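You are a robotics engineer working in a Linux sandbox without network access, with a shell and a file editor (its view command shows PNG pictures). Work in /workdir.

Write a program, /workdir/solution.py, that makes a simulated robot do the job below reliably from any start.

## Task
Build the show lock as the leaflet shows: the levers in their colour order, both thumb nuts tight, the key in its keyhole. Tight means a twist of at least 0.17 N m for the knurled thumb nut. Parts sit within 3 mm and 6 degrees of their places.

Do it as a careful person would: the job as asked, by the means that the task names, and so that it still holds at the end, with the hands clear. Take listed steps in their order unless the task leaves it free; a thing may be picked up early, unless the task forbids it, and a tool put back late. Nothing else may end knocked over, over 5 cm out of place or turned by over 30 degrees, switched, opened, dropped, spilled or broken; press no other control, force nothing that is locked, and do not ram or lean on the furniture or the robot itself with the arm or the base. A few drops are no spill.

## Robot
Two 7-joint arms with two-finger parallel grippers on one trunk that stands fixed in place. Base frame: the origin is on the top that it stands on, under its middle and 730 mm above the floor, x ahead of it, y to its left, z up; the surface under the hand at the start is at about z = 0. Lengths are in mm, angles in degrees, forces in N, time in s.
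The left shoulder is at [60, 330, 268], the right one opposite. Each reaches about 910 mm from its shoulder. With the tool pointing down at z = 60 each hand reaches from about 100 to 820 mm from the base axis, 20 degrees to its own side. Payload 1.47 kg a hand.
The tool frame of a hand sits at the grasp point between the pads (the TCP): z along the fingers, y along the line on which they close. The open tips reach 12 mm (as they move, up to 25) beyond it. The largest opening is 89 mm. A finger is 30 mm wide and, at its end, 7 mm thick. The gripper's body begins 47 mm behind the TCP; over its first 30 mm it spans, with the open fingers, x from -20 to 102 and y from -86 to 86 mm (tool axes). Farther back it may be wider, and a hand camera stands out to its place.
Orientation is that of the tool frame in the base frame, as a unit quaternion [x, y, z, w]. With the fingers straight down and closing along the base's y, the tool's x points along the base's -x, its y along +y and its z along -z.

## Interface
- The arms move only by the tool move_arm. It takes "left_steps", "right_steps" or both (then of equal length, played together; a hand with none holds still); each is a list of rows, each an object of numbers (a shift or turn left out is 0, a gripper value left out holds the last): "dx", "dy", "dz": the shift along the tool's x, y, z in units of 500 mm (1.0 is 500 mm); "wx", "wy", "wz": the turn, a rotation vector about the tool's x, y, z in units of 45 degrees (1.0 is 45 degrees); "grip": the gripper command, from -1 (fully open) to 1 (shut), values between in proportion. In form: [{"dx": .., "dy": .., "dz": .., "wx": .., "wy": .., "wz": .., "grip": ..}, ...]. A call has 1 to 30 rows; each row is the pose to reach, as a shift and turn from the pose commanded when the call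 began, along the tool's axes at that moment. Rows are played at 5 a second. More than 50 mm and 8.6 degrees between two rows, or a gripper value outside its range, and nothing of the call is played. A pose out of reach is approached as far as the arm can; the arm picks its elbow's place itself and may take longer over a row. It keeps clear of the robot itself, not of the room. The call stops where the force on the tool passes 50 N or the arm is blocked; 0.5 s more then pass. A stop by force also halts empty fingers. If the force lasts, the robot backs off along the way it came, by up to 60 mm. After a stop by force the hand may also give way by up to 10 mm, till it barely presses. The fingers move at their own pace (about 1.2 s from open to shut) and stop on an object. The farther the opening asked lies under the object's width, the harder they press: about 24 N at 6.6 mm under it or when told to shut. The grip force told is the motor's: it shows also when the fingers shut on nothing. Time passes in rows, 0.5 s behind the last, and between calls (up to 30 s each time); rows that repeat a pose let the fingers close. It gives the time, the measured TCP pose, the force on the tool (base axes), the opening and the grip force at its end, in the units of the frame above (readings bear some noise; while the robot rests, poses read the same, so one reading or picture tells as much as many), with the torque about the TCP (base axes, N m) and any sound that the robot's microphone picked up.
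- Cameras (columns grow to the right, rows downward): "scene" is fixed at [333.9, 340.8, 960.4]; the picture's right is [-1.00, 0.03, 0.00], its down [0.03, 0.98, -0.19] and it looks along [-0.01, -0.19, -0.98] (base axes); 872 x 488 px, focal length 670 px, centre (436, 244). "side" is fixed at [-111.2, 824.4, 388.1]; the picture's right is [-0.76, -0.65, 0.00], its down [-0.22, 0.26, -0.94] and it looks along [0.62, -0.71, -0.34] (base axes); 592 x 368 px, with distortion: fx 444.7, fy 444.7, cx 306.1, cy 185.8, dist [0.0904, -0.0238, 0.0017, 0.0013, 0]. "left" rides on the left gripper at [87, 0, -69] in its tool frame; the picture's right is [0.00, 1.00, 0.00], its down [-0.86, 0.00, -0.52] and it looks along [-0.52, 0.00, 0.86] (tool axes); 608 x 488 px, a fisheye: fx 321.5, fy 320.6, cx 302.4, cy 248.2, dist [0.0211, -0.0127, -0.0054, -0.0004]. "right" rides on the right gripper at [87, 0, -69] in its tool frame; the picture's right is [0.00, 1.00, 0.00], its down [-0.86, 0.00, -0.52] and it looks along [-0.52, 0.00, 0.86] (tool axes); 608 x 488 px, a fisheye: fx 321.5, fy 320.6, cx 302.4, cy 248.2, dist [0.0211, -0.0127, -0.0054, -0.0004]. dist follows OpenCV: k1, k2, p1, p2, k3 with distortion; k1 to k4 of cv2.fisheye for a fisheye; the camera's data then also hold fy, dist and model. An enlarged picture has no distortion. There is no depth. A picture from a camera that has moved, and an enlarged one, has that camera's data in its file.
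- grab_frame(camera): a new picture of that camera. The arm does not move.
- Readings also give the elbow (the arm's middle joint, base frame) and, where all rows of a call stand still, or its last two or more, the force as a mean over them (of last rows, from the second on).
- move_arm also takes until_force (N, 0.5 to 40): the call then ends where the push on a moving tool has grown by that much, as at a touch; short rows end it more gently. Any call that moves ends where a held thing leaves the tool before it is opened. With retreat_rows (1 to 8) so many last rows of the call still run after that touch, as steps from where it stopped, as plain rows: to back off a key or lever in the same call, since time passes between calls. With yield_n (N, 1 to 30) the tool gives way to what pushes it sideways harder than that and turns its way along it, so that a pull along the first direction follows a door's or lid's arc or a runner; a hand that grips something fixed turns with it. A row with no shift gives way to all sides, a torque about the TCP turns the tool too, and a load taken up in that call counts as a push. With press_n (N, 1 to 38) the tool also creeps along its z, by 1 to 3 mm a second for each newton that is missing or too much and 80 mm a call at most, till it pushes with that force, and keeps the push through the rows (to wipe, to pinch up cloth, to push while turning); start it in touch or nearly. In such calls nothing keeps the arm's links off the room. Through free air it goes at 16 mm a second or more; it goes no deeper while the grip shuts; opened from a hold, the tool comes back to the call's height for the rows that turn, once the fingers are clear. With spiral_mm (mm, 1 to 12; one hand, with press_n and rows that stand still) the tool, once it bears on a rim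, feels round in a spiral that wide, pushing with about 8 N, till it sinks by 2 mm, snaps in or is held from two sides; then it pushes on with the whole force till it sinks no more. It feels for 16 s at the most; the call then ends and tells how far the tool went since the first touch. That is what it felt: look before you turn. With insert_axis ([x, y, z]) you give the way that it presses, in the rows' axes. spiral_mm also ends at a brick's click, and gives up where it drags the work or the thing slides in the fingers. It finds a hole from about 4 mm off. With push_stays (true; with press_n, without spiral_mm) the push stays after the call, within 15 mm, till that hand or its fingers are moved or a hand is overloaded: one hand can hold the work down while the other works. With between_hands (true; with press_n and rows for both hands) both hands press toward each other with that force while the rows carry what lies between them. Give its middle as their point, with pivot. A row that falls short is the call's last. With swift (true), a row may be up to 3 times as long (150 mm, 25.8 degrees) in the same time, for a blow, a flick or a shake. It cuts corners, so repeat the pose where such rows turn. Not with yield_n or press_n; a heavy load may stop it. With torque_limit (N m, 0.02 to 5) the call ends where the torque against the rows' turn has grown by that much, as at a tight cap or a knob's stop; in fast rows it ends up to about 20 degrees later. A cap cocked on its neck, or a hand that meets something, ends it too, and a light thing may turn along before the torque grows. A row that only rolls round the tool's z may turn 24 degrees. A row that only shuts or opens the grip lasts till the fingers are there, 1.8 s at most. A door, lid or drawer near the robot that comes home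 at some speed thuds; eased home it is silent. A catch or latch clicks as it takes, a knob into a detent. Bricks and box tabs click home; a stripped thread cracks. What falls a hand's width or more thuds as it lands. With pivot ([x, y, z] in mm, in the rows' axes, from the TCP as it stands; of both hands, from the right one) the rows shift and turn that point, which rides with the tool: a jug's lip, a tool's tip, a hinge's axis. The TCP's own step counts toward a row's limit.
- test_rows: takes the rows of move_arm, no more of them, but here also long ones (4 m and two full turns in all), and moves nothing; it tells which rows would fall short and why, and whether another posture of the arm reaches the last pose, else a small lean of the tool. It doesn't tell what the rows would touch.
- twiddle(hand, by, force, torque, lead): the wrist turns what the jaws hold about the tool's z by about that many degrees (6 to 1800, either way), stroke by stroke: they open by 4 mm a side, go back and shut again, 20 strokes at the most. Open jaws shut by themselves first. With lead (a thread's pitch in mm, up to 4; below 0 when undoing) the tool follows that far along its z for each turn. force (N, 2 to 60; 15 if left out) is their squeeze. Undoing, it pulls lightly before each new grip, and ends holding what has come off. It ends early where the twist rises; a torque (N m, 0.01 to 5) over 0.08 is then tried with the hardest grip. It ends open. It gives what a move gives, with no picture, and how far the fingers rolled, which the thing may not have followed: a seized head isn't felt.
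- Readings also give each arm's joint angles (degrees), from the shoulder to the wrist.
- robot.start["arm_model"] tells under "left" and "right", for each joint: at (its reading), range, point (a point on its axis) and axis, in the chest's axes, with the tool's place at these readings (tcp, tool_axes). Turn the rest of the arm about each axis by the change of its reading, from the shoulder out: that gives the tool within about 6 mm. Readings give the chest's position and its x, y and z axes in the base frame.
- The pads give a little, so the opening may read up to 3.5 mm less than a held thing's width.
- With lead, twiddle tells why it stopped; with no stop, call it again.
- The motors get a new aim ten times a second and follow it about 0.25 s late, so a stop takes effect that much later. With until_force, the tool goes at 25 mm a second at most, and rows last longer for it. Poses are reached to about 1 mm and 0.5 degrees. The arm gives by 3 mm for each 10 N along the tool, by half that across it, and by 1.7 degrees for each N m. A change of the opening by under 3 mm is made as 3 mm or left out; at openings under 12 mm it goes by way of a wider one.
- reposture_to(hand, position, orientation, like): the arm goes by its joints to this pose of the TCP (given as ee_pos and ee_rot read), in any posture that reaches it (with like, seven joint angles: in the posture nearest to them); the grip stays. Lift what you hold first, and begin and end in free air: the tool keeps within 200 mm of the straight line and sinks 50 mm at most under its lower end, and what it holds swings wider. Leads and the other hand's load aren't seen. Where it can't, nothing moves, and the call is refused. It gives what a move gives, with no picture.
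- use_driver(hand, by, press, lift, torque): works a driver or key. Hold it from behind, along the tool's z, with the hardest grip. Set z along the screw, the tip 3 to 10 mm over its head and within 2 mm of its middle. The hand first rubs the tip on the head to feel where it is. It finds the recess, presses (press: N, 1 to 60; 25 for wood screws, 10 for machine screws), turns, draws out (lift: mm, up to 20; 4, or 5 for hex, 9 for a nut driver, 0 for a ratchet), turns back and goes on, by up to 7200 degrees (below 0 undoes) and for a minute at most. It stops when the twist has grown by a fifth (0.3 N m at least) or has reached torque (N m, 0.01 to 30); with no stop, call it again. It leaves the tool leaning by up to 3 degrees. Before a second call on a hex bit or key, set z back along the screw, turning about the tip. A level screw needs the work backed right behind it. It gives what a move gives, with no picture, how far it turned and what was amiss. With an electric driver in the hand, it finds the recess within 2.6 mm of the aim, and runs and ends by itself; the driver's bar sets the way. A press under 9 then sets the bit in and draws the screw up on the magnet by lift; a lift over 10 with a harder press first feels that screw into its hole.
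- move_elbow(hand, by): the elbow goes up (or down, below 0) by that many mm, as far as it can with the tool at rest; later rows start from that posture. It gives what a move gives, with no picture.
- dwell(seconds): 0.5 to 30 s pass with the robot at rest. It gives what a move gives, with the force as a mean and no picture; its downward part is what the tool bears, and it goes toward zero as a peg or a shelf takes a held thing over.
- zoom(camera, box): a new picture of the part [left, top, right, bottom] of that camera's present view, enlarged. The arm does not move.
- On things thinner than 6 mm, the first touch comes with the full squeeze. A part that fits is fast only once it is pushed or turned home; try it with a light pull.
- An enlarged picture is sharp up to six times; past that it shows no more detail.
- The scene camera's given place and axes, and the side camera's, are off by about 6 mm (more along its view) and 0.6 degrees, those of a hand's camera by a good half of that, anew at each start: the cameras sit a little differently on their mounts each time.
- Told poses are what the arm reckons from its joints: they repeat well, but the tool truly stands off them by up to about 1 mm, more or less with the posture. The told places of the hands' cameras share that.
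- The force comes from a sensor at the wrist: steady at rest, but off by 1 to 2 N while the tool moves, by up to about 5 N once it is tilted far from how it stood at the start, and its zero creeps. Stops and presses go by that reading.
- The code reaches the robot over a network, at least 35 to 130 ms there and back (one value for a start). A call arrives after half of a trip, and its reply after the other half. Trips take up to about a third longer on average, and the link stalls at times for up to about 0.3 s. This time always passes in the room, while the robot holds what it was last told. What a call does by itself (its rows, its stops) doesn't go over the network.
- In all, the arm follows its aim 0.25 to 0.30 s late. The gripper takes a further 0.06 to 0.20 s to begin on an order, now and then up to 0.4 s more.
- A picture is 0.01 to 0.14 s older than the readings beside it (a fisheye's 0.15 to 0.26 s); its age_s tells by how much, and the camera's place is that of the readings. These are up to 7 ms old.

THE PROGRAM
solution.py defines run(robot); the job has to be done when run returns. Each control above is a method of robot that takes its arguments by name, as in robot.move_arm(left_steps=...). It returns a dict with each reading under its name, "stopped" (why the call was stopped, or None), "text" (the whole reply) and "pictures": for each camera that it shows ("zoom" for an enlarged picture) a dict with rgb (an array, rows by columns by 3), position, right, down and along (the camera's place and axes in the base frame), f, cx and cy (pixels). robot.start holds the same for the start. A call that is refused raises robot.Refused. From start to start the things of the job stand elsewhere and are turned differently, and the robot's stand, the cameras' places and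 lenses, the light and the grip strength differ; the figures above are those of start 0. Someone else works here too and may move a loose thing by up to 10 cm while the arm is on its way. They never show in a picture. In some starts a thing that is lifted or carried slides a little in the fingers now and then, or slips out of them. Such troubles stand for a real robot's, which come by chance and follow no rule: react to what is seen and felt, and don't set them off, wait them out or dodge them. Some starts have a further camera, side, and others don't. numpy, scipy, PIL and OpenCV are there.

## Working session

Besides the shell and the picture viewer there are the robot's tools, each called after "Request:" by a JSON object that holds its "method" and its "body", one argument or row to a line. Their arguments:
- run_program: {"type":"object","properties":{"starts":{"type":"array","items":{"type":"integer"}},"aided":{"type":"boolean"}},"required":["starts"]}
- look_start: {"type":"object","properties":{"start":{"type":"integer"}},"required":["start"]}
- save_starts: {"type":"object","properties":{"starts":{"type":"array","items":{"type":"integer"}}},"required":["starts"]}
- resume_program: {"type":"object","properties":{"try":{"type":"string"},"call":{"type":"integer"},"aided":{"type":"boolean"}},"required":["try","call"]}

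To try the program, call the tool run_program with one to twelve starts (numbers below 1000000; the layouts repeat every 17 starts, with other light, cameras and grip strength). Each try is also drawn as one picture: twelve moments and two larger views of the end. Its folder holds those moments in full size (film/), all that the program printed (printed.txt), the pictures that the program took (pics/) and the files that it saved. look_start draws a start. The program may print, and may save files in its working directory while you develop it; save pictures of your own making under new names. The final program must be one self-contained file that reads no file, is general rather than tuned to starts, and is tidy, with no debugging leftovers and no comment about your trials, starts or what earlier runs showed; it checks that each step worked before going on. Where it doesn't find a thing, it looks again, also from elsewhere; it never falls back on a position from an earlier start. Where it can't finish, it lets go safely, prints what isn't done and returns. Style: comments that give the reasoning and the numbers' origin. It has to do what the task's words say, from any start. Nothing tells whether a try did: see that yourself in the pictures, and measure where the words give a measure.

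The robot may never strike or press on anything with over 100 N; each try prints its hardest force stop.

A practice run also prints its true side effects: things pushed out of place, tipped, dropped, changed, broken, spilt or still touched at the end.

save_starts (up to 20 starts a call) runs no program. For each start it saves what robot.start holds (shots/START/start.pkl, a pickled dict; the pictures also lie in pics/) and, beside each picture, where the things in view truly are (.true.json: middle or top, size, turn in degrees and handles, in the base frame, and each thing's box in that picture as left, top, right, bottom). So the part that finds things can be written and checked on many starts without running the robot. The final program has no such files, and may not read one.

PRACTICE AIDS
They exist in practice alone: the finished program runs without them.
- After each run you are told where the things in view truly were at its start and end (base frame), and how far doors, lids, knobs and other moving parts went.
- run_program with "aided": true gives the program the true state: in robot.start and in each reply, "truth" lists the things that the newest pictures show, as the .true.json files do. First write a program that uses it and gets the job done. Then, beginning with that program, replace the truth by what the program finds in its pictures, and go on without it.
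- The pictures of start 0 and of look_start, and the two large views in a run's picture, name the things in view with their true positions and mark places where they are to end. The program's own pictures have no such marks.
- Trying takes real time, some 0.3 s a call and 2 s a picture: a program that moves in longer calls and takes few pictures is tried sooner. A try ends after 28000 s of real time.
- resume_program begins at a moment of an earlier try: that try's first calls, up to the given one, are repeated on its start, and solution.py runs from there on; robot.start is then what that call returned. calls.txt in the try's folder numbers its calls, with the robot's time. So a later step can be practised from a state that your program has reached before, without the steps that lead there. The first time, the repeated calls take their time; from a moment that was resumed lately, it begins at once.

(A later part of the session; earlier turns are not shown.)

```bash
cd /workdir; cat src/60_bench.py src/70_build.py
```

```text
# ---------------------------------------------------------------------------------------
# Finding things
# ---------------------------------------------------------------------------------------

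# Spots that the left camera looks down on, with the wrist's twist. The first six cover the
# table; the others show it again from other sides.
LOOKOUTS = [(300, 180, 135), (270, 400, 135), (470, 370, 135), (470, 140, 135), (430, -70, 90),
            (250, -40, 135), (250, 130, -120), (350, -120, -90), (430, 120, -120),
            (420, 330, -120), (290, 340, -120), (330, 230, 90)]
SURE = 0.68  # wrong shapes and wrong turns score under 0.6, right ones over 0.75


class Bench:
    """Knows where everything is, and looks again when it does not."""

    def __init__(self, robot):
        readings = dict(robot.start)
        self.left, self.right = Arm(robot, "left", readings), Arm(robot, "right", readings)
        self.active = self.right
        self.case = Part("case", CASE, "black", (7000, 19000))
        self.parts = parts_in_order()
        self.block = None
        # The arms' feet, and the camera's post between them.
        self.map = TableMap([(self.left.shoulder[:2], 64), (self.right.shoulder[:2], 64),
                             ((0, 0), 52)])

    def things(self, but=None):
        """Shapes and poses of all that is known."""
        known = [(p.shape, self.where(p)) for p in [self.case, *self.parts]
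                 if p is not but and p.pose is not None]
        return known + ([] if self.block is None else [(BLOCK, self.block)])

    def where(self, part):
        return self.case.pose @ part.pose if part.seated else part.pose

    def inside(self, but=None):
        """What is in the case and hides its edges; the cover is clear."""
        return [(p.shape, self.where(p)) for p in self.parts
                if p.seated and p is not but and p.shape is not COVER]

    def park(self, arm):
        twist = np.clip(arm.polar(arm.pose)[3], -130, 130)
        arm.travel(arm.from_polar([55 if arm is self.left else -25, 400, 330, twist, 0, 0, 0]))

    def use(self, arm):
        """One arm works at a time; the other waits off to its side."""
        if arm is not self.active:
            self.park(self.active)
            self.active = arm
        arm.unwind()
        if not arm.calibrated and self.case.pose is not None:
            self.calibrate(arm)

    def calibrate(self, arm):
        """Finds the camera's true place: only from there does the case seem to keep still."""
        told, seen = [], []
        # Were the case always in mid-picture, its turn could not be told from the camera's.
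        for twist, dx, dy in ((140, 50, 0), (70, 0, 50), (0, 50, -50), (-70, 0, -50), (-140, 50, 50)):
            for tilt, side in ((-10, 1), (-10, -1), (-28, 1), (10, -1)):
                spot = self.case.pose[:3, 3] + [side * dx, side * dy, 30]
                T = arm.aiming_at(spot, 250, twist, tilt)
                if arm.reaches(T):
                    arm.travel(T)
                    arm.rest()
                    view = arm.look_closely(apply(self.case.pose, CASE.corners), 14)
                    starts = search(CASE, view, [self.case.pose @ pose(yaw=a) for a in (-2, 0, 2)],
                                    20, 1)
                    found = best_fit(CASE, [raised(starts[0], dz) for dz in range(-8, 9, 2)], [view],
                                     (20, 20, 20, 2, 2, 5), others=self.inside())
                    if found.score > SURE:
                        told.append(view.told)
                        seen.append(inv(view.pose) @ found.pose)
                    break

        def misfit(v):
            # A degree counts as 2 mm. The last terms: the case stands on the table, and the
            # camera is within some 4 mm and 0.4 degrees of its told place.
            fix, case = step(v[:6]), self.case.pose @ step(v[6:])
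            return np.concatenate([between(case, T @ fix @ S) * [1, 1, 1, 2, 2, 2]
                                   for T, S in zip(told, seen)]
                                  + [[0.3 * case[2, 3]], 0.04 * v[:3], 0.4 * v[3:6]])

        solved = least_squares(misfit, np.zeros(12))
        if len(told) < 3 or np.abs(solved.fun).max() > 1.5:
            self.case.pose = None
            raise Trouble(f"the {arm.side} camera could not be calibrated")
        arm.fix, arm.calibrated = step(solved.x[:6]), True
        self.case.pose = self.case.pose @ step(solved.x[6:])

    def scan(self, arm, wanted):
        """Looks for the wanted things from where the arm is."""
        arm.rest()
        view = arm.look()
        if arm.calibrated:
            self.map.add(view)
        for part in wanted:
            for spot in patches(view, part):
                taken = any(np.linalg.norm(apply(T, shape.centre)[:2] - spot[:2]) < 14
                            for shape, T in self.things() if shape not in (CASE, COVER))
                if part.pose is None and not taken:
                    radius = 32 if part.shape is KEY else part.shape.radius
                    found = recognise(part, arm.look_closely(spot[None], 1.25 * radius + 10), spot)
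                    if found.score > SURE:
                        self.note(part, found.pose)

    def note(self, part, T):
        if part.shape is KEY:
            self.block, T = T, T @ KEY_IN_BLOCK
        part.pose = T

    def survey(self, wanted, lookouts, at_least=0):
        for n, (x, y, twist) in enumerate(lookouts):
            missing = [p for p in wanted if p.pose is None]
            if not missing and n >= at_least:
                break
            self.use(self.left)
            T = self.left.aiming_at(np.array([x, y, 0.0]), 380, twist, -28)
            if self.left.reaches(T):
                self.left.travel(T)
                self.scan(self.left, missing)
        for shape, T in self.things():
            self.map.explain(shape, T)

    def find(self, part):
        """Looks for a thing that is not where it was: first right here, then everywhere."""
        part.pose = None
        if part.shape is KEY:
            self.block = None
        self.scan(self.active, [part])
        here = self.active.pose[:2, 3]
        self.survey([part], sorted(LOOKOUTS, key=lambda spot: np.linalg.norm(spot[:2] - here)))
        if part.pose is None:
            raise Trouble(f"the {part.name} is nowhere to be seen")

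    def look_at_loose(self, arm, part):
        """Measures a loose part from close by; False if it has gone."""
        shape, T = (BLOCK, self.block) if part.shape is KEY else (part.shape, part.pose)
        view = arm.look_closely(apply(T, shape.corners), 10)
        starts = [T] + search(shape, view, [T @ pose(yaw=a) for a in (-3, 0, 3)], 8, 2)
        found = best_fit(shape, starts, [view], lying_freedom(shape))
        if found.score > SURE - 0.08:
            self.note(part, found.pose)
        return found.score > SURE - 0.08

    def look_at_case(self, arm, held=()):
        """Measures the case with this arm's camera; False if it has gone."""
        view = arm.look()
        found = best_fit(CASE, [raised(self.case.pose, dz) for dz in (0, -1, 1)], [view],
                         (3, 3, 1, 0.3, 0.3, 2), 2, self.inside() + list(held))
        if found.score > 0.55:
            self.case.pose = found.pose
        return found.score > 0.55

    def look_at_seated(self, arm, part, expected):
        """The part's pose in the case, or None if it is not about where it is expected."""
        T = self.case.pose @ expected
        view = arm.look_closely(apply(T, part.shape.corners), 8)
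        found = fit(part.shape, T, [view], (2, 2, 0.5, 0.5, 0.5, 3), 2,
                    [(CASE, self.case.pose)] + self.inside(part))
        return inv(self.case.pose) @ found.pose if found.score > 0.45 else None

    def look_at_held(self, arm, part, grip):
        """The grip as it really is. The pads fix three of its six freedoms."""
        T = arm.pose @ inv(grip.pose)
        view = arm.look_closely(apply(T, part.shape.corners), 7)
        pads = grip.pose @ pose(z=tip_reach(grip.width) - 6)
        spin = 6 if part.shape.radius < 16 or part.shape is COVER else 0.7
        options = dict(others=[(CASE, self.case.pose)] + self.inside(), axes=pads)
        found = fit(part.shape, T, [view], (1, 0.5, 0.4, 0.5, 1, spin), 2, **options)
        if found.score < SURE or np.abs(between(T @ pads, found.pose @ pads))[:3].max() > 1.5:
            slid = [T @ pads @ pose(x, 0, z, pitch=pitch) @ inv(pads) for x in (-4, 0, 4)
                    for z in (0, 3, 6) for pitch in (-10, 0, 10)]
            other = best_fit(part.shape, slid, [view], (5, 0.5, 5, 0.5, 8, spin), **options)
            found = other if other.score > found.score + 0.03 else found
        if found.score < 0.45:
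            raise Trouble(f"the {part.name} is not in the fingers as it should be")
        return grip._replace(pose=inv(found.pose) @ arm.pose)


# ---------------------------------------------------------------------------------------
# Building
# ---------------------------------------------------------------------------------------

HOVER = 115.0     # how far back along its fingers the hand waits and looks
LATCH_OUT = 13.0  # the latch goes in this far out, so that the fingers stay outside the wall
TWIST = 0.25      # N m; asked for is 0.17, and the wrist's reading errs a little


def hover(T):
    return T @ pose(z=-HOVER)


class Builder(Bench):
    # --- planning

    def target(self, part, turn):
        """Where the part is let go, in the case's frame."""
        T = part.seat @ pose(yaw=turn)
        return T @ pose(x=LATCH_OUT) if part.shape is LATCH else T

    def picks(self, part):
        """Each arm's grips on the loose part that have room, with how awkward they are."""
        room = self.map.room(self.things(part), 45 if part.pose[2, 3] < 5 and
                             part.shape is not COVER else 0)
        for grip in part.grips:
            T = part.pose @ grip.pose
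            points = hand_points(grip.width + 10)
            margin = room(np.vstack([apply(T, points), apply(T @ pose(z=-40), points)]))
            for arm in (self.left, self.right):
                cost = arm.strain(T) + (16 - margin) / 3 + 3 * (arm is not self.active)
                if margin >= 0 and cost < np.inf:
                    yield cost, arm, grip

    def plan(self, part):
        """The arm, the grip, and the part's place in the case; None if it takes two goes."""
        room = self.map.room([t for t in self.things(part) if t[0] is not CASE
                              and np.linalg.norm(t[1][:2, 3] - self.case.pose[:2, 3]) > 70], 0)
        options = []
        for cost, arm, grip in self.picks(part):
            options.append((cost + 100 + (180 - lean_of(grip.pose)) / 10, arm, grip, None))
            for turn in part.turns if grip.direct else ():
                T = self.case.pose @ self.target(part, turn) @ grip.pose
                if arm.strain(T) < np.inf and room(apply(T, hand_points(grip.width))) >= 2:
                    options.append((cost + 1.5 * arm.strain(T), arm, grip, self.target(part, turn)))
        tested = {}

        def feasible(arm, T):
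            key = arm.side, (np.round(T, 2) + 0.0).tobytes()
            if key not in tested:
                self.use(arm)
                tested[key] = arm.reaches(hover(T), T)
            return tested[key]

        # Trying one arm's options before the other's saves changing over.
        options.sort(key=lambda o: o[0])
        for direct in (True, False):
            some = [o for o in options if (o[3] is not None) == direct]
            for _, arm, grip, target in sorted(some, key=lambda o: o[1] is not some[0][1]):
                if feasible(arm, part.pose @ grip.pose) and (
                        target is None or feasible(arm, self.case.pose @ target @ grip.pose)):
                    self.use(arm)
                    return arm, grip, target
        raise Trouble(f"no arm can get at the {part.name}")

    def free_place(self, arm, part, grip):
        """A place on the mat where this arm can put the part and either can take it further."""
        room = self.map.room(self.things(part), 45)
        final = part.grips[0]
        seat = self.case.pose @ part.seat @ final.pose
        builder = min((self.left, self.right), key=lambda a: a.strain(seat))
        body = part.shape.corners[::5] * [1, 1, 0]
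        hands = np.vstack([apply(g.pose, hand_points(g.width + 10)) for g in (grip, final)])
        options = []
        for x, y in np.mgrid[160:460:20, -140:500:20].reshape(2, -1).T:
            if room(np.array([[x, y, 0]])) == 16:
                for T in (pose(x, y, 0, yaw) for yaw in range(0, 360, 30)):
                    margin = room(apply(T, np.vstack([body, hands])))
                    cost = (arm.strain(T @ grip.pose) + builder.strain(T @ final.pose)
                            + (16 - margin) / 3 + np.linalg.norm(T[:2, 3] - arm.pose[:2, 3]) / 300)
                    if margin >= 4 and cost < np.inf:
                        options.append((cost, T))
        for _, T in sorted(options, key=lambda o: o[0])[:40]:
            if arm.reaches(hover(T @ grip.pose), T @ grip.pose):
                return T
        raise Trouble(f"there is no free place for the {part.name}")

    # --- handling

    def check_grip(self, arm, part, grip):
        # The pads give, so the opening may read up to 3.5 mm less than the width.
        if not max(grip.width - 4.5, 0.8) < arm.gap < grip.width + 2.5:
            raise Trouble(f"the fingers do not hold the {part.name} (opening {arm.gap} mm)")

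    def take(self, arm, part, grip):
        """Picks the part up; False if it has moved, so that the plan no longer holds."""
        planned = part.pose
        arm.set_gap(grip.width + 12)
        arm.travel(hover(planned @ grip.pose))
        arm.rest()
        if not self.look_at_loose(arm, part):
            self.find(part)
            return False
        if np.abs(between(planned, part.pose)).max() > 12:
            return False
        T = part.pose @ grip.pose
        arm.move(T @ pose(z=-50))
        if arm.feel(T @ pose(z=-6), stride=5) > 3:
            raise Trouble(f"the fingers met something above the {part.name}")
        arm.settle(T)
        arm.set_gap(0)
        self.check_grip(arm, part, grip)
        self.held = grip._replace(pose=inv(part.pose) @ arm.pose)
        part.pose = None
        # Straight up until it is off its rest; the key has to leave its block.
        up = raised(arm.pose, 12)
        arm.run(arm.line(up, 6) + arm.line(up @ pose(z=12 - HOVER), start=up))
        self.check_grip(arm, part, grip)
        return True

    def let_go(self, arm):
        arm.set_gap(self.held.width + 5)
        self.held = None
        clear = arm.pose @ pose(z=-30)
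        arm.run(arm.line(clear, 10) + arm.line(hover(arm.pose), start=clear))

    def put_down(self, arm, part):
        T = self.free_place(arm, part, self.held)
        arm.travel(hover(T @ self.held.pose))
        arm.move(raised(T @ self.held.pose, 30))
        arm.feel(raised(T @ self.held.pose, -1.5), stride=3)
        part.pose = T
        self.let_go(arm)

    def measure(self, arm, part, slack):
        """Measures part and case from one spot, so that the camera's errors cancel.

        Low in the case less of the part shows, so there a change within slack counts as none.
        """
        arm.rest()
        self.check_grip(arm, part, self.held)
        seen = self.look_at_held(arm, part, self.held)
        corners = part.shape.corners
        if np.abs(apply(self.held.pose @ inv(seen.pose), corners) - corners).max() > slack:
            self.held = seen
        return self.look_at_case(arm, [(part.shape, arm.pose @ inv(self.held.pose))])

    def insert(self, arm, part, target):
        """Lowers the held part into the case until it is down at its place."""
        def tool(height):
            return self.case.pose @ raised(target, height) @ self.held.pose

        def height():
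            return (arm.pose - tool(0))[2, 3]

        above = part.entry - target[2, 3]
        # A lever is let go 2 mm high, before the fingers reach the one below it.
        end = {LEVER: 2.0, NUT: STUD_TOP - 8 - target[2, 3]}.get(part.shape, -1.0)
        down = {LEVER: 3.2, NUT: STUD_TOP - 1 - target[2, 3]}.get(part.shape, 1.0)
        # Bevels need a firmer push, but that would turn a long part in the fingers.
        push = 10 if part.shape.radius < 16 else 4
        arm.travel(tool(max(above + 45, CARRY - 20 - tool(0)[2, 3])))
        if not self.measure(arm, part, 0):
            raise Trouble("the case is not where it was")
        arm.move(tool(above + 15))
        arm.feel(tool(above), stride=4)
        # The camera looks along the tool's x, and so judges that direction worst.
        for attempt, (dx, dy) in enumerate(((0, 0), (0, 0), (1, 0), (-1, 0), (0, 1), (0, -1))):
            self.measure(arm, part, 0.3 if attempt else 1.0)
            arm.settle(tool(above) @ pose(dx, dy))
            for force in (4, push, push):
                before = height()
                arm.feel(raised(arm.pose, end - before), force)
                if height() < down:
                    return
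                if height() > before - 0.5:
                    break
            arm.move(raised(arm.pose, above - height()), 8)
        raise Trouble(f"the {part.name} does not go in")

    def push_latch(self, arm, part):
        """Slides the latch home with the edge of the shut fingers."""
        arm.set_gap(0)
        # The head's nose, at y = -6, meets the middle of one finger; a finger is 30 mm wide.
        home = self.case.pose @ part.seat @ downward(51 + 15, -2.5, 4 + tip_reach(0), 0)
        start = self.case.pose @ pose(x=LATCH_OUT + 5) @ inv(self.case.pose) @ home
        arm.move(raised(start, 50))
        if arm.feel(start, stride=5) > 3:
            raise Trouble("there is no room to push the latch bar")
        arm.settle(start)
        arm.feel(home, force=8)
        arm.move(start, 10)
        arm.move(hover(start))

    def tighten(self, arm, part):
        for _ in range(6):
            reply = arm.call("twiddle", hand=arm.side, by=1800, force=15, torque=TWIST, lead=1.0)
            print(reply["text"][:400])
            if reply["stopped"]:
                break

    def install(self, part):
        for _ in range(4):
            if part.pose is None:
                self.find(part)
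            arm, grip, target = self.plan(part)
            if not self.take(arm, part, grip):
                continue
            if target is None:
                self.put_down(arm, part)
                continue
            self.insert(arm, part, target)
            if part.shape is NUT:
                self.tighten(arm, part)
            self.let_go(arm)
            part.pose, part.seated = target, True
            if part.shape is LATCH:
                self.push_latch(arm, part)
                target = part.seat
            arm.rest()
            self.look_at_case(arm)
            seen = self.look_at_seated(arm, part, target)
            print(part.name, arm.side, None if seen is None else np.round(between(target, seen), 2))
            part.pose = target
            return
        raise Trouble(f"the {part.name} could not be fetched")

    def build(self):
        self.held = None
        self.survey([self.case], LOOKOUTS)
        self.use(self.left)
        self.survey(self.parts, LOOKOUTS, 6)
        self.assemble()

    def assemble(self):
        for part in self.parts:
            if not part.seated:
                self.install(part)
        self.park(self.active)


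def run(robot):
    Builder(robot).build()
```

```bash
cd /workdir; cat dev/debug.py dev/offline.py dev/logs.py dev/env.py dev/build.sh dev/mkres.py dev/lg.sh dev/edit.py; ls runs/013_start11 | head -30; ls runs/013_start11 | wc -l; ls runs/013_start11/pics | wc -l
```

```text
# ======================= DEBUG (never in the final file) =======================
import pickle, time, traceback, sys
from PIL import Image
_T0=time.time(); _N=[0]; _LOG=open('log.txt','w'); _NOW=[0.0]
def log(*a):
    print(f'[{_NOW[0]:.0f}s c{_N[0]}]',*a,file=_LOG,flush=True)
_NAMES={v:k for k,v in list(globals().items()) if isinstance(v,Shape)}
def _p(T): return f'({T[0,3]:.1f},{T[1,3]:.1f},{T[2,3]:.1f} y{yaw_of(T):.1f} l{lean_of(T):.1f})' if T is not None else 'None'
def _overlay(v,shape,T,others,tag):
    im=v.picture['rgb'].copy(); m=v.shows(shape,T,others)
    for u in v.project(apply(T,shape.points[m])): im[int(u[1]),int(u[0])-1:int(u[0])+1]=(255,0,255)
    cv2.putText(im,tag,(4,16),0,.55,(255,255,0),1); Image.fromarray(im).save(f'o{_N[0]:04d}_{tag.split()[0]}.jpg',quality=88)
_depth=[0]
_fit,_best_fit,_recognise=fit,best_fit,recognise
def _report(shape,f,views,others):
    if _depth[0]==0:
        log('  fit',_NAMES[shape],f'{f.score:.2f} n{f.count}',_p(f.pose)); _overlay(views[0],shape,f.pose,others,f'{_NAMES[shape]} {f.score:.2f}')
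def fit(shape,T,views,freedom,reach=2.5,others=(),**k):
    f=_fit(shape,T,views,freedom,reach,others,**k); _report(shape,f,views,others); return f
def best_fit(shape,starts,views,freedom,reach=2.5,others=(),**k):
    _depth[0]+=1; f=_best_fit(shape,starts,views,freedom,reach,others,**k); _depth[0]-=1; _report(shape,f,views,others); return f
def recognise(part,view,spot,*a):
    _depth[0]+=1; f=_recognise(part,view,spot,*a); _depth[0]-=1
    log('  recognise',part.name,np.round(spot),f'{f.score:.2f} n{f.count}',_p(f.pose))
    pickle.dump((part.name,view.picture,view.pose,view.blockers[0][1],spot),open(f'r{_N[0]:04d}.pkl','wb')) if SAVE else None
    return f
SAVE=False
class _Robot:
    def __init__(s,r): s.r=r; s.start=r.start; s.Refused=r.Refused
    def __getattr__(s,name):
        def call(**k):
            try: rep=getattr(s.r,name)(**k)
            except s.r.Refused as e: log('  REFUSED',name,e); raise
            _N[0]+=1; _NOW[0]=rep.get('time_s',_NOW[0])
            if name=='test_rows':
                if 'every row is in reach' not in rep['text']: log('  test:',rep['text'][:110].replace('\n',' '))
            elif name not in('grab_frame','zoom','dwell','move_arm') or rep.get('stopped') or 'spiral_mm' in k or 'heard' in rep['text'] or 'sound' in rep['text']:
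                side='left' if 'left_steps' in k or k.get('hand')=='left' else 'right'
                extra=[l for l in rep['text'].split('\n') if not l.startswith(('left_','right_','time_s','chest','left joints','right joints'))]
                log('  ',name,{a:b for a,b in k.items() if 'steps' not in a},'|',' '.join(extra)[:330],rep.get(side+'_ee_pos'),'F',rep.get(side+'_wrist_force'),'M',rep.get(side+'_torque'),'gap',rep.get(side+'_finger_gap'))
            return rep
        return call
def _wrap(cls,name,show):
    f=getattr(cls,name)
    def g(self,*a,**k):
        try: r=f(self,*a,**k)
        except Trouble as e: log(name,'TROUBLE',e); raise
        t=show(self,a,r)
        if t: log(name,t)
        return r
    setattr(cls,name,g)
_wrap(Bench,'calibrate',lambda s,a,r:f'{a[0].side} fix {np.round(between(np.eye(4),a[0].fix),2)} case {_p(s.case.pose)}')
_wrap(Bench,'look_at_held',lambda s,a,r:f'{a[1].name} change {np.round(between(r.pose,a[2].pose),2)} gap {a[0].gap}')
_wrap(Builder,'plan',lambda s,a,r:f'=== {a[0].name} {_p(a[0].pose)} {r[0].side} pick {np.round(r[0].polar(a[0].pose@r[1].pose))} '+('RELAY' if r[2] is None else f'place {np.round(r[0].polar(s.case.pose@r[2]@r[1].pose)[:4])}'))
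_wrap(Builder,'free_place',lambda s,a,r:_p(r))
_wrap(Arm,'feel',lambda s,a,r:f'left {r:.2f} off {np.round(between(s.pose,a[0]),2)} F {s.readings[s.side+"_wrist_force"]}')
_wrap(Arm,'travel',lambda s,a,r:f'{s.side} {np.round(s.polar(s.pose)[:4])} J {np.round(s.joints)} elbow {np.round(s.readings[s.side+"_elbow"])}')
_wrap(Arm,'settle',lambda s,a,r:f'{np.round(between(s.pose,a[0]),2)}')
def _state(s):
    return dict(arms={a.side:{k:v for k,v in vars(a).items() if k not in('robot','readings')} for a in (s.left,s.right)},readings=s.left.readings,
        case=s.case.pose,parts=[(p.pose,p.seated) for p in s.parts],block=s.block,map=vars(s.map),active=s.active.side)
_install=Builder.install
def _inst(s,part):
    st=_state(s); st['readings']={k:v for k,v in st['readings'].items() if k.startswith(('left_','right_'))}; st['map']={k:v for k,v in st['map'].items() if k!='grid'}
    st['arms']={a:{**d,'lens':{**d['lens'],'rgb':np.zeros_like(d['lens']['rgb'])}} for a,d in st['arms'].items()}
    import zlib; open(f'state_{_N[0]}_{part.name.split()[0]}.pkl','wb').write(zlib.compress(pickle.dumps(st))); return _install(s,part)
Builder.install=_inst
def resume(robot,blob,call):
    import zlib,base64
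    st=pickle.loads(zlib.decompress(base64.b64decode(blob))); _N[0]=call
    b=Builder.__new__(Builder); rd=st['readings']
    for side in ('left','right'):
        a=Arm.__new__(Arm); vars(a).update(st['arms'][side]); a.robot=robot; a.readings=rd; setattr(b,side,a)
    b.active=getattr(b,st['active']); b.case=Part("case",CASE,"black",(7000,19000)); b.case.pose=st['case']; b.parts=parts_in_order(); b.block=st['block']; b.held=None
    for p,(T,sd) in zip(b.parts,st['parts']): p.pose,p.seated=T,sd
    b.map=TableMap([]); vars(b.map).update(st['map']); b.left.rest()
    return b
_run=run
def run(robot):
    np.set_printoptions(suppress=True,linewidth=200)
    try: _run(_Robot(robot))
    except Exception: log(traceback.format_exc()); print(traceback.format_exc()[-400:])
    print('real',round(time.time()-_T0),'s, cpu',round(time.process_time()))
from env import *
import zlib
def load(f):
    st=pickle.loads(zlib.decompress(open(f,'rb').read()))
    b=Builder.__new__(Builder); rd=st['readings']
    for side in ('left','right'):
        a=Arm.__new__(Arm); vars(a).update(st['arms'][side]); a.robot=None; a.readings=rd; setattr(b,side,a)
    b.active=getattr(b,st['active']); b.case=Part("case",CASE,"black",(7000,19000)); b.case.pose=st['case']; b.parts=parts_in_order(); b.block=st['block']; b.held=None
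    for p,(T,sd) in zip(b.parts,st['parts']): p.pose,p.seated=T,sd
    b.map=TableMap([]); vars(b.map).update(st['map'])
    return b
np.set_printoptions(suppress=True,linewidth=200,precision=2)
from offline import *
import re
def fits(run):
    """(call, shape name, score, pose, View, kind) for each logged fit that used a zoom."""
    d=f'/workdir/runs/{run}'; L=open(d+'/log.txt').read().split('\n')
    b=load(sorted(glob.glob(d+'/state_*.pkl'),key=lambda f:int(f.split('_')[-2]))[-1])
    calls=[l.split() for l in open(d+'/calls.txt')]
    shots=[int(c[0]) for c in calls if len(c)>3 and c[3] in('zoom','grab_frame')]
    files=[f for f in sorted(glob.glob(d+'/pics/*.png')) if not f.split('/')[-1].startswith('000')]
    assert len(files)==len(shots),(len(files),len(shots))
    at=dict(zip(shots,files)); out=[]
    for i,l in enumerate(L):
        m=re.match(r'\[\d+s c(\d+)\]\s+fit (\w+) ([\d.]+) n\d+ \(([-\d.]+),([-\d.]+),([-\d.]+) y([-\d.]+)',l)
        if m:
            held=re.search(r'look_at_held.*gap ([\d.]+)',L[i+1])
            out.append((int(m[1]),m[2],float(m[3]),pose(*map(float,m.groups()[3:])),at.get(int(m[1])),held and float(held[1])))
    return b,out
import sys,glob,json,pickle
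sys.path.insert(0,'/workdir/dev')
for f in sorted(glob.glob('/workdir/src/*.py')): exec(compile(open(f).read(),f,'exec'))
from mont import mont
from PIL import Image
def pic(f):
    p=json.load(open(f.replace('.png','.json'))); p['rgb']=np.array(Image.open(f).convert('RGB'))
    for k in ('position','right','down','along'): p[k]=np.array(p[k],float)
    return p
def truth(s):
    T={}
    for f in glob.glob(f'/workdir/shots/{s%17}/pics/*.true.json'):
        for t in json.load(open(f))['things']: T[(t['name'],tuple(t['centre']))]=t
    return list(T.values())
def overlay(v,things,scale=1,col=((255,0,255),(0,255,255),(255,255,0))):
    im=cv2.resize(v.picture['rgb'],None,fx=scale,fy=scale,interpolation=cv2.INTER_CUBIC)
    for k,(s,T) in enumerate(things):
        m=v.shows(s,T,[t for j,t in enumerate(things) if j!=k])
        for u in v.project(apply(T,s.points[m]))*scale:
            im[int(u[1]),int(u[0])]=col[k%3]; im[int(u[1]),int(u[0])-1]=col[k%3]
    return im
#!/bin/bash
cd /workdir; cat src/*.py > solution.py
for a in "$@"; do cat dev/$a.py >> solution.py; done
python3 -m py_compile solution.py && rm -rf __pycache__ && wc -l solution.py
# usage: mkres.py rundir partname  -> dev/res.py ; build with: dev/build.sh debug res
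import sys,glob,base64
f=sorted(glob.glob(f'/workdir/runs/{sys.argv[1]}/state_*_{sys.argv[2]}.pkl'),key=lambda f:int(f.split('_')[-2]))[int(sys.argv[3]) if len(sys.argv)>3 else 0]; call=int(f.split('_')[-2])
open('/workdir/dev/res.py','w').write(f"\n_BLOB={base64.b64encode(open(f,'rb').read())!r}\ndef _run(robot):\n    resume(robot,_BLOB,{call}+1).assemble()\n"); print('resume at call',call)
#!/bin/bash
# usage: lg.sh rundir [from-pattern] 
sed -n "/${2:-.}/,\$p" /workdir/runs/$1/log.txt | grep -v "^ \|^Trace\|recognise.* 0\.[0-4]" | sed 's/ elbow.*//' | cut -c1-${3:-150}
def sub(f,a,b,n=1):
    f='/workdir/'+f; s=open(f).read(); assert a in s,(f,a[:60]); open(f,'w').write(s.replace(a,b) if n==0 else s.replace(a,b,n))
def between(f,a,b,new):
    f='/workdir/'+f; s=open(f).read(); i=s.index(a); j=s.index(b,i) if b else len(s); open(f,'w').write(s[:i]+new+s[j:])
calls.txt
film
film.png
log.txt
o0010_CASE.jpg
o0014_CASE.jpg
o0018_CASE.jpg
o0022_CASE.jpg
o0026_CASE.jpg
o0077_LATCH.jpg
o0085_LATCH.jpg
o0086_CASE.jpg
o0090_LATCH.jpg
o0091_CASE.jpg
o0107_CASE.jpg
o0108_LATCH.jpg
o0114_BOLT.jpg
o0123_BOLT.jpg
o0124_CASE.jpg
o0128_BOLT.jpg
o0129_CASE.jpg
o0135_CASE.jpg
o0136_BOLT.jpg
o0142_SLEEVE.jpg
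o0151_SLEEVE.jpg
o0152_CASE.jpg
o0156_SLEEVE.jpg
o0157_CASE.jpg
o0163_CASE.jpg
o0164_SLEEVE.jpg
125
272
```

View /workdir/runs/013_start11/film.png

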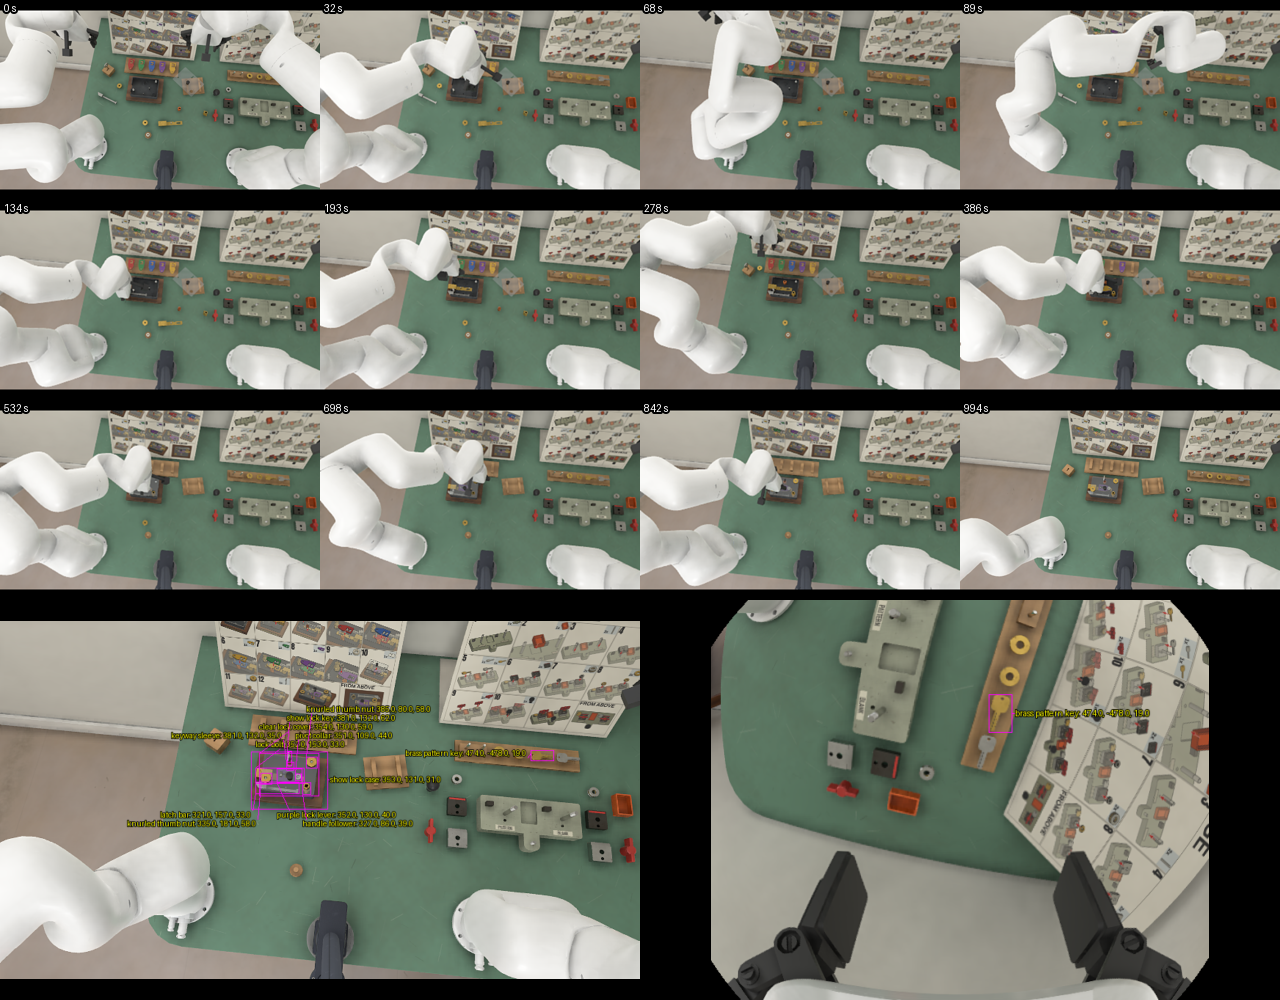

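```bash
cd /workdir; dev/lg.sh 013_start11 "=== latch" 170 | head -90; cat runs/013_start11/printed.txt | cut -c1-250 | head -40
```

```text
[94s c72] plan === latch bar (293.0,307.3,-0.0 y69.1 l0.1) left pick [   4.  249.   28. -115.   -0.    0.    0.] place [-24. 288.  51. -66.]
[106s c75] travel left [   4.  249.  143. -115.] J [ 39. -53. -43. 163. -36.  66. -85.]
[107s c77]   fit LATCH 0.92 n343 (292.3,307.8,-0.2 y69.1 l0.1)
[112s c79] feel left -0.18 off [ 0.33  0.47 -0.18 -0.08 -0.    0.14] F [0.1, 0.2, 0.4]
[113s c80] settle [ 0.04  0.27 -0.18 -0.08 -0.    0.14]
[120s c83] travel left [-24. 287. 145. -66.] J [ 52. -34. -28. 159. -20.  54. -50.]
[121s c85]   fit LATCH 0.81 n324 (321.1,168.6,116.8 y89.6 l0.2)
[121s c85] look_at_held latch bar change [ 0.32  0.22  0.58  0.27 -0.07 -0.36] gap 14.0
[121s c86]   fit CASE 0.95 n733 (354.9,130.5,-0.7 y89.5 l0.7)
[125s c88] feel left 0.02 off [-0.01  0.54  0.02  0.05 -0.03  0.11] F [0.0, 0.1, -0.4]
[126s c90]   fit LATCH 0.78 n324 (322.3,168.5,48.6 y89.5 l1.0)
[126s c90] look_at_held latch bar change [0.09 0.16 0.22 0.27 0.06 0.03] gap 14.0
[126s c91]   fit CASE 0.86 n587 (354.3,130.2,-0.5 y89.5 l0.2)
[130s c94] settle [ 0.4   0.19  0.24  0.29 -0.03  0.06]
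[134s c95]    move_arm {'until_force': 4} | stopped in row 16 (left hand): the force on the tool changed by as much as was asked; the commanded pose now lies on the row's
[134s c95] feel left 1.35 off [ 0.12  0.49  1.35 -0.   -0.    0.  ] F [-0.2, 0.3, 0.9]
[144s c100] feel left -0.90 off [-0.66 -0.53 -0.89  0.17 -0.05  0.17] F [0.2, -0.2, 0.4]
[147s c102] settle [ 0.35 -0.43  0.21  0.17 -0.05  0.33]
[149s c103] feel left 0.15 off [ 0.15  0.63  0.62 -0.24  0.03  0.  ] F [0.1, -0.2, 0.2]
[154s c107]   fit CASE 0.99 n630 (354.3,130.4,-1.0 y89.6 l0.3)
[154s c108]   fit LATCH 0.96 n315 (321.1,156.3,22.0 y88.2 l0.2)
[154s c110] plan === bolt (202.7,-6.1,0.1 y99.2 l0.4) left pick [-65. 329.  32.  75.  -0.  -0.  -0.] place [-26. 325.  54.  25.]
[162s c112] travel left [-65. 329. 147.  74.] J [ 50. -22.  15. 152.   8.  49.  68.]
[163s c114]   fit BOLT 0.84 n476 (203.1,-5.7,-0.7 y99.2 l0.4)
[168s c116] feel left -0.20 off [ 0.15  0.43 -0.19  0.07  0.04  0.28] F [0.1, 0.0, 0.9]
[170s c118] settle [ 0.23 -0.37 -0.49  0.07  0.04  0.17]
[178s c121] travel left [-26. 325. 145.  26.] J [ 34. -22.  -8. 153.  -4.  49.  29.]
[180s c123]   fit BOLT 0.79 n412 (353.0,150.8,113.4 y89.7 l0.4)
[180s c123] look_at_held bolt change [ 0.59 -0.12  0.16 -0.13  0.24 -0.22] gap 37.8
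[180s c124]   fit CASE 0.88 n1038 (355.1,130.8,-0.2 y89.5 l0.4)
[183s c126] feel left -0.15 off [ 0.95 -0.52 -0.12 -0.02 -0.01  0.19] F [-0.1, -0.1, -0.8]
[184s c128]   fit BOLT 0.88 n411 (352.4,151.7,49.8 y89.6 l0.7)
[184s c128] look_at_held bolt change [ 0.42 -0.16 -0.1  -0.06 -0.74  0.1 ] gap 37.8
[184s c129]   fit CASE 0.93 n794 (354.7,130.5,-0.3 y89.6 l0.1)
[186s c130] settle [-0.52  0.55 -0.11 -0.32 -0.29  0.12]
[189s c131]    move_arm {'until_force': 4} | stopped in row 15 (left hand): the force on the tool changed by as much as was asked; the commanded pose now lies on the row'
[189s c131] feel left 0.99 off [-0.1   0.    0.99  0.11 -0.   -0.  ] F [0.0, -0.5, 0.0]
[194s c135]   fit CASE 0.81 n1128 (355.2,130.6,0.0 y89.6 l0.1)
[194s c136]   fit BOLT 0.94 n428 (353.1,151.9,21.9 y89.4 l0.9)
[194s c138] plan === sleeve (274.0,-42.6,-0.2 y-8.6 l0.3) left pick [-60. 427.  38. -39.  -0.   0.   0.] place [-32. 375.  61.  31.]
[202s c140] travel left [-60. 427. 153. -39.] J [ 56.  -2.   4. 133.   1.  50. -39.]
[203s c142]   fit SLEEVE 0.98 n265 (275.0,-40.8,-0.5 y-8.4 l0.1)
[208s c144] feel left -0.24 off [-0.31  0.22 -0.24 -0.03  0.04 -0.15] F [-0.3, -0.2, 0.8]
[210s c146] settle [ 0.09  0.14 -0.54 -0.19  0.05 -0.08]
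[220s c149] travel left [-32. 375. 144.  31.] J [ 36. -11.  -4. 144.  -2.  48.  32.]
[221s c151]   fit SLEEVE 0.90 n229 (382.8,133.1,106.1 y89.8 l0.3)
[221s c151] look_at_held sleeve change [ 0.76 -0.19  0.25  0.1  -0.1  -0.28] gap 14.8
[221s c152]   fit CASE 0.93 n957 (355.2,130.7,-0.2 y89.6 l0.1)
[225s c154] feel left 0.11 off [-0.42 -0.35  0.1   0.26 -0.09  0.2 ] F [0.1, 0.0, 0.8]
[226s c156]   fit SLEEVE 0.83 n187 (382.3,132.1,29.6 y90.9 l0.7)
[226s c156] look_at_held sleeve change [-0.98  0.16 -0.03  0.35  0.79 -1.11] gap 14.8
[226s c157]   fit CASE 0.85 n876 (355.0,130.5,-0.2 y89.6 l0.3)
[228s c158] settle [ 0.03  0.51  0.29 -0.16  0.01  0.22]
[229s c159] feel left 0.70 off [ 0.5  -0.3   0.7   0.11 -0.   -0.  ] F [-0.2, 0.3, 2.9]
[235s c163]   fit CASE 0.88 n1027 (354.9,131.0,-0.1 y89.5 l0.2)
[235s c164]   fit SLEEVE 0.99 n218 (381.5,132.9,22.4 y89.8 l0.2)
[235s c166] plan === follower (264.9,-163.0,0.1 y114.6 l0.2) left pick [-67. 534.  51. -18.  -0.  -0.  -0.] place [-42. 363.  73. -68.]
[241s c168] travel left [-68. 534. 164. -18.] J [ 56.  16.  12. 107.  -4.  57. -16.]
[242s c170]   fit FOLLOWER 0.97 n359 (265.2,-163.7,0.0 y114.4 l0.2)
[247s c172] feel left -0.31 off [ 0.31 -0.23 -0.31 -0.32 -0.18  0.03] F [0.1, -0.1, 1.0]
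[249s c174] settle [-0.15  0.24  0.18  0.17 -0.16  0.03]
[257s c177] travel left [-42. 364. 145. -68.] J [ 41. -13.   1. 145.   0.  48. -69.]
[258s c179]   fit FOLLOWER 0.91 n275 (328.8,85.7,94.2 y90.2 l0.3)
[258s c179] look_at_held follower change [ 0.07  0.55  0.1   0.08  0.54 -0.72] gap 14.0
[258s c180]   fit CASE 0.85 n928 (354.7,130.3,0.2 y89.7 l0.2)
[262s c182] feel left -0.11 off [-0.3   0.28 -0.1  -0.01 -0.28  0.01] F [0.3, -0.2, 0.3]
[263s c184]   fit FOLLOWER 0.85 n256 (328.6,85.0,29.9 y89.1 l0.2)
[263s c184] look_at_held follower change [ 0.06  0.13  0.06  0.07 -0.42  0.54] gap 14.0
[263s c185]   fit CASE 0.86 n803 (354.9,130.9,-0.2 y89.7 l0.2)
[264s c186] settle [-0.15 -0.09  0.4  -0.09  0.09 -0.03]
[266s c187]    move_arm {'until_force': 4} | stopped in row 6 (left hand): the force on the tool changed by as much as was asked; the commanded pose now lies on the row's
[266s c187] feel left 1.80 off [-0.13  0.15  1.81 -0.   -0.    0.  ] F [0.1, -0.2, 1.0]
[271s c191]   fit CASE 0.80 n986 (355.0,130.6,0.2 y89.6 l0.2)
[271s c192]   fit FOLLOWER 0.98 n362 (329.3,86.1,22.8 y89.3 l0.3)
[271s c194] plan === red lever (477.7,215.4,18.0 y-0.1 l0.1) left pick [ -14.  459.   41. -166.    0.    0.   -0.] place [-31. 341.  50. -60.]
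[278s c196] travel left [ -14.  460.  157. -166.] J [  32.    4.  -18.  125.    2.   52. -167.]
[279s c198]   fit LEVER 0.90 n378 (477.9,216.4,18.1 y-0.2 l0.1)
[283s c200] feel left -0.16 off [-0.6  -0.46 -0.15  0.07  0.21 -0.05] F [0.0, -0.3, 0.5]
[286s c202] settle [-0.39  0.13  0.14 -0.05 -0.25 -0.05]
[296s c205] travel left [-31. 341. 145. -60.] J [ 33. -19.  -3. 150.  -1.  48. -59.]
[297s c207]   fit LEVER 0.81 n354 (352.1,129.2,121.6 y89.4 l0.3)
[297s c207] look_at_held red lever change [ 0.08  0.43 -0.08  0.05  0.14  0.16] gap 30.0
[297s c208]   fit CASE 0.96 n940 (354.9,130.7,-0.4 y89.5 l0.3)
[300s c210] feel left -0.68 off [ 0.34 -0.05 -0.67  0.06 -0.09  0.38] F [0.0, -0.1, 0.7]
[302s c212]   fit LEVER 0.88 n333 (353.2,130.0,48.9 y89.9 l0.4)
[302s c212] look_at_held red lever change [-0.06 -0.4  -0.22 -0.01 -0.13 -0.02] gap 30.0
[302s c213]   fit CASE 0.95 n829 (354.9,130.6,-0.3 y89.6 l0.2)
[303s c214] settle [ 0.19  0.06  0.4   0.05  0.   -0.14]
[306s c215] feel left 0.05 off [-0.3   0.    0.05 -0.    0.   -0.  ] F [-0.3, -0.8, 0.4]
[311s c219]   fit CASE 0.93 n1026 (355.0,130.7,-0.5 y89.5 l0.3)
latch bar left [ 0.7   0.29  0.31  0.04  0.27 -1.4 ]
bolt left [-0.4   0.15 -0.78  0.55 -0.73 -0.25]
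sleeve left [ 0.14  0.5  -0.13  0.07  0.04  0.31]
follower left [ 0.36 -0.73  0.09 -0.07 -0.06 -0.29]
red lever left [ 0.33 -0.19 -0.   -0.02  0.18 -0.43]
blue lever left [ 0.05  0.53  0.18 -0.05  0.    0.45]
gold lever left [-0.05  0.27  0.13 -0.01  0.11  0.46]
green lever left [-0.12 -0.34  0.17 -0.01 -0.04  0.35]
purple lever left [ 0.03 -0.42  0.14  0.02  0.14 -0.16]
collar left [ 0.24 -0.1   0.02  0.24  0.03  0.04]
cover left [-0.1  -0.44  0.18 -0.13 -0.22 -0.12]
time_s: 638.3
left_ee_pos: [383.8, 81.0, 80.5]
left_ee_rot: [0.09, 0.996, -0.012, 0.009]
left_wrist_force: [0.2, 0.6, 0.3]
left_mean force: [0.27, 0.57, 0.22]
left_torque: [-0.08, 0.02, 0.01]
left_finger_gap: 34.7
left_grip_force: 0.1
left_joint angles: [14.7, 2.3, 22.6, 142.3, -0.5, 33.9, -152.6]
left_elbow: [112.9, 295.2, 558.9]
right_ee_pos: [423.1, -498.9, 329.6]
right_ee_rot: [0.607, 0.795, 0
time_s: 697.9
left_ee_pos: [384.8, 81.0, 76.6]
left_ee_rot: [0.089, 0.996, -0.014, 0.005]
left_wrist_force: [0.2, 0.6, 0.2]
left_mean force: [0.29, 0.57, 0.24]
left_torque: [-0.09, 0.02, 0.01]
left_finger_gap: 34.7
left_grip_force: 0.1
left_joint angles: [13.3, 3.3, 23.7, 142.0, -0.6, 33.7, -152.8]
left_elbow: [117.9, 294.8, 558.0]
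right_ee_pos: [423.1, -498.9, 329.6]
right_ee_rot: [0.607, 0.795, 
time_s: 741.1
left_ee_pos: [384.6, 81.0, 76.6]
left_ee_rot: [0.971, -0.238, 0.011, 0.008]
left_wrist_force: [0.4, 0.6, 0.5]
left_mean force: [0.48, 0.57, 0.43]
```

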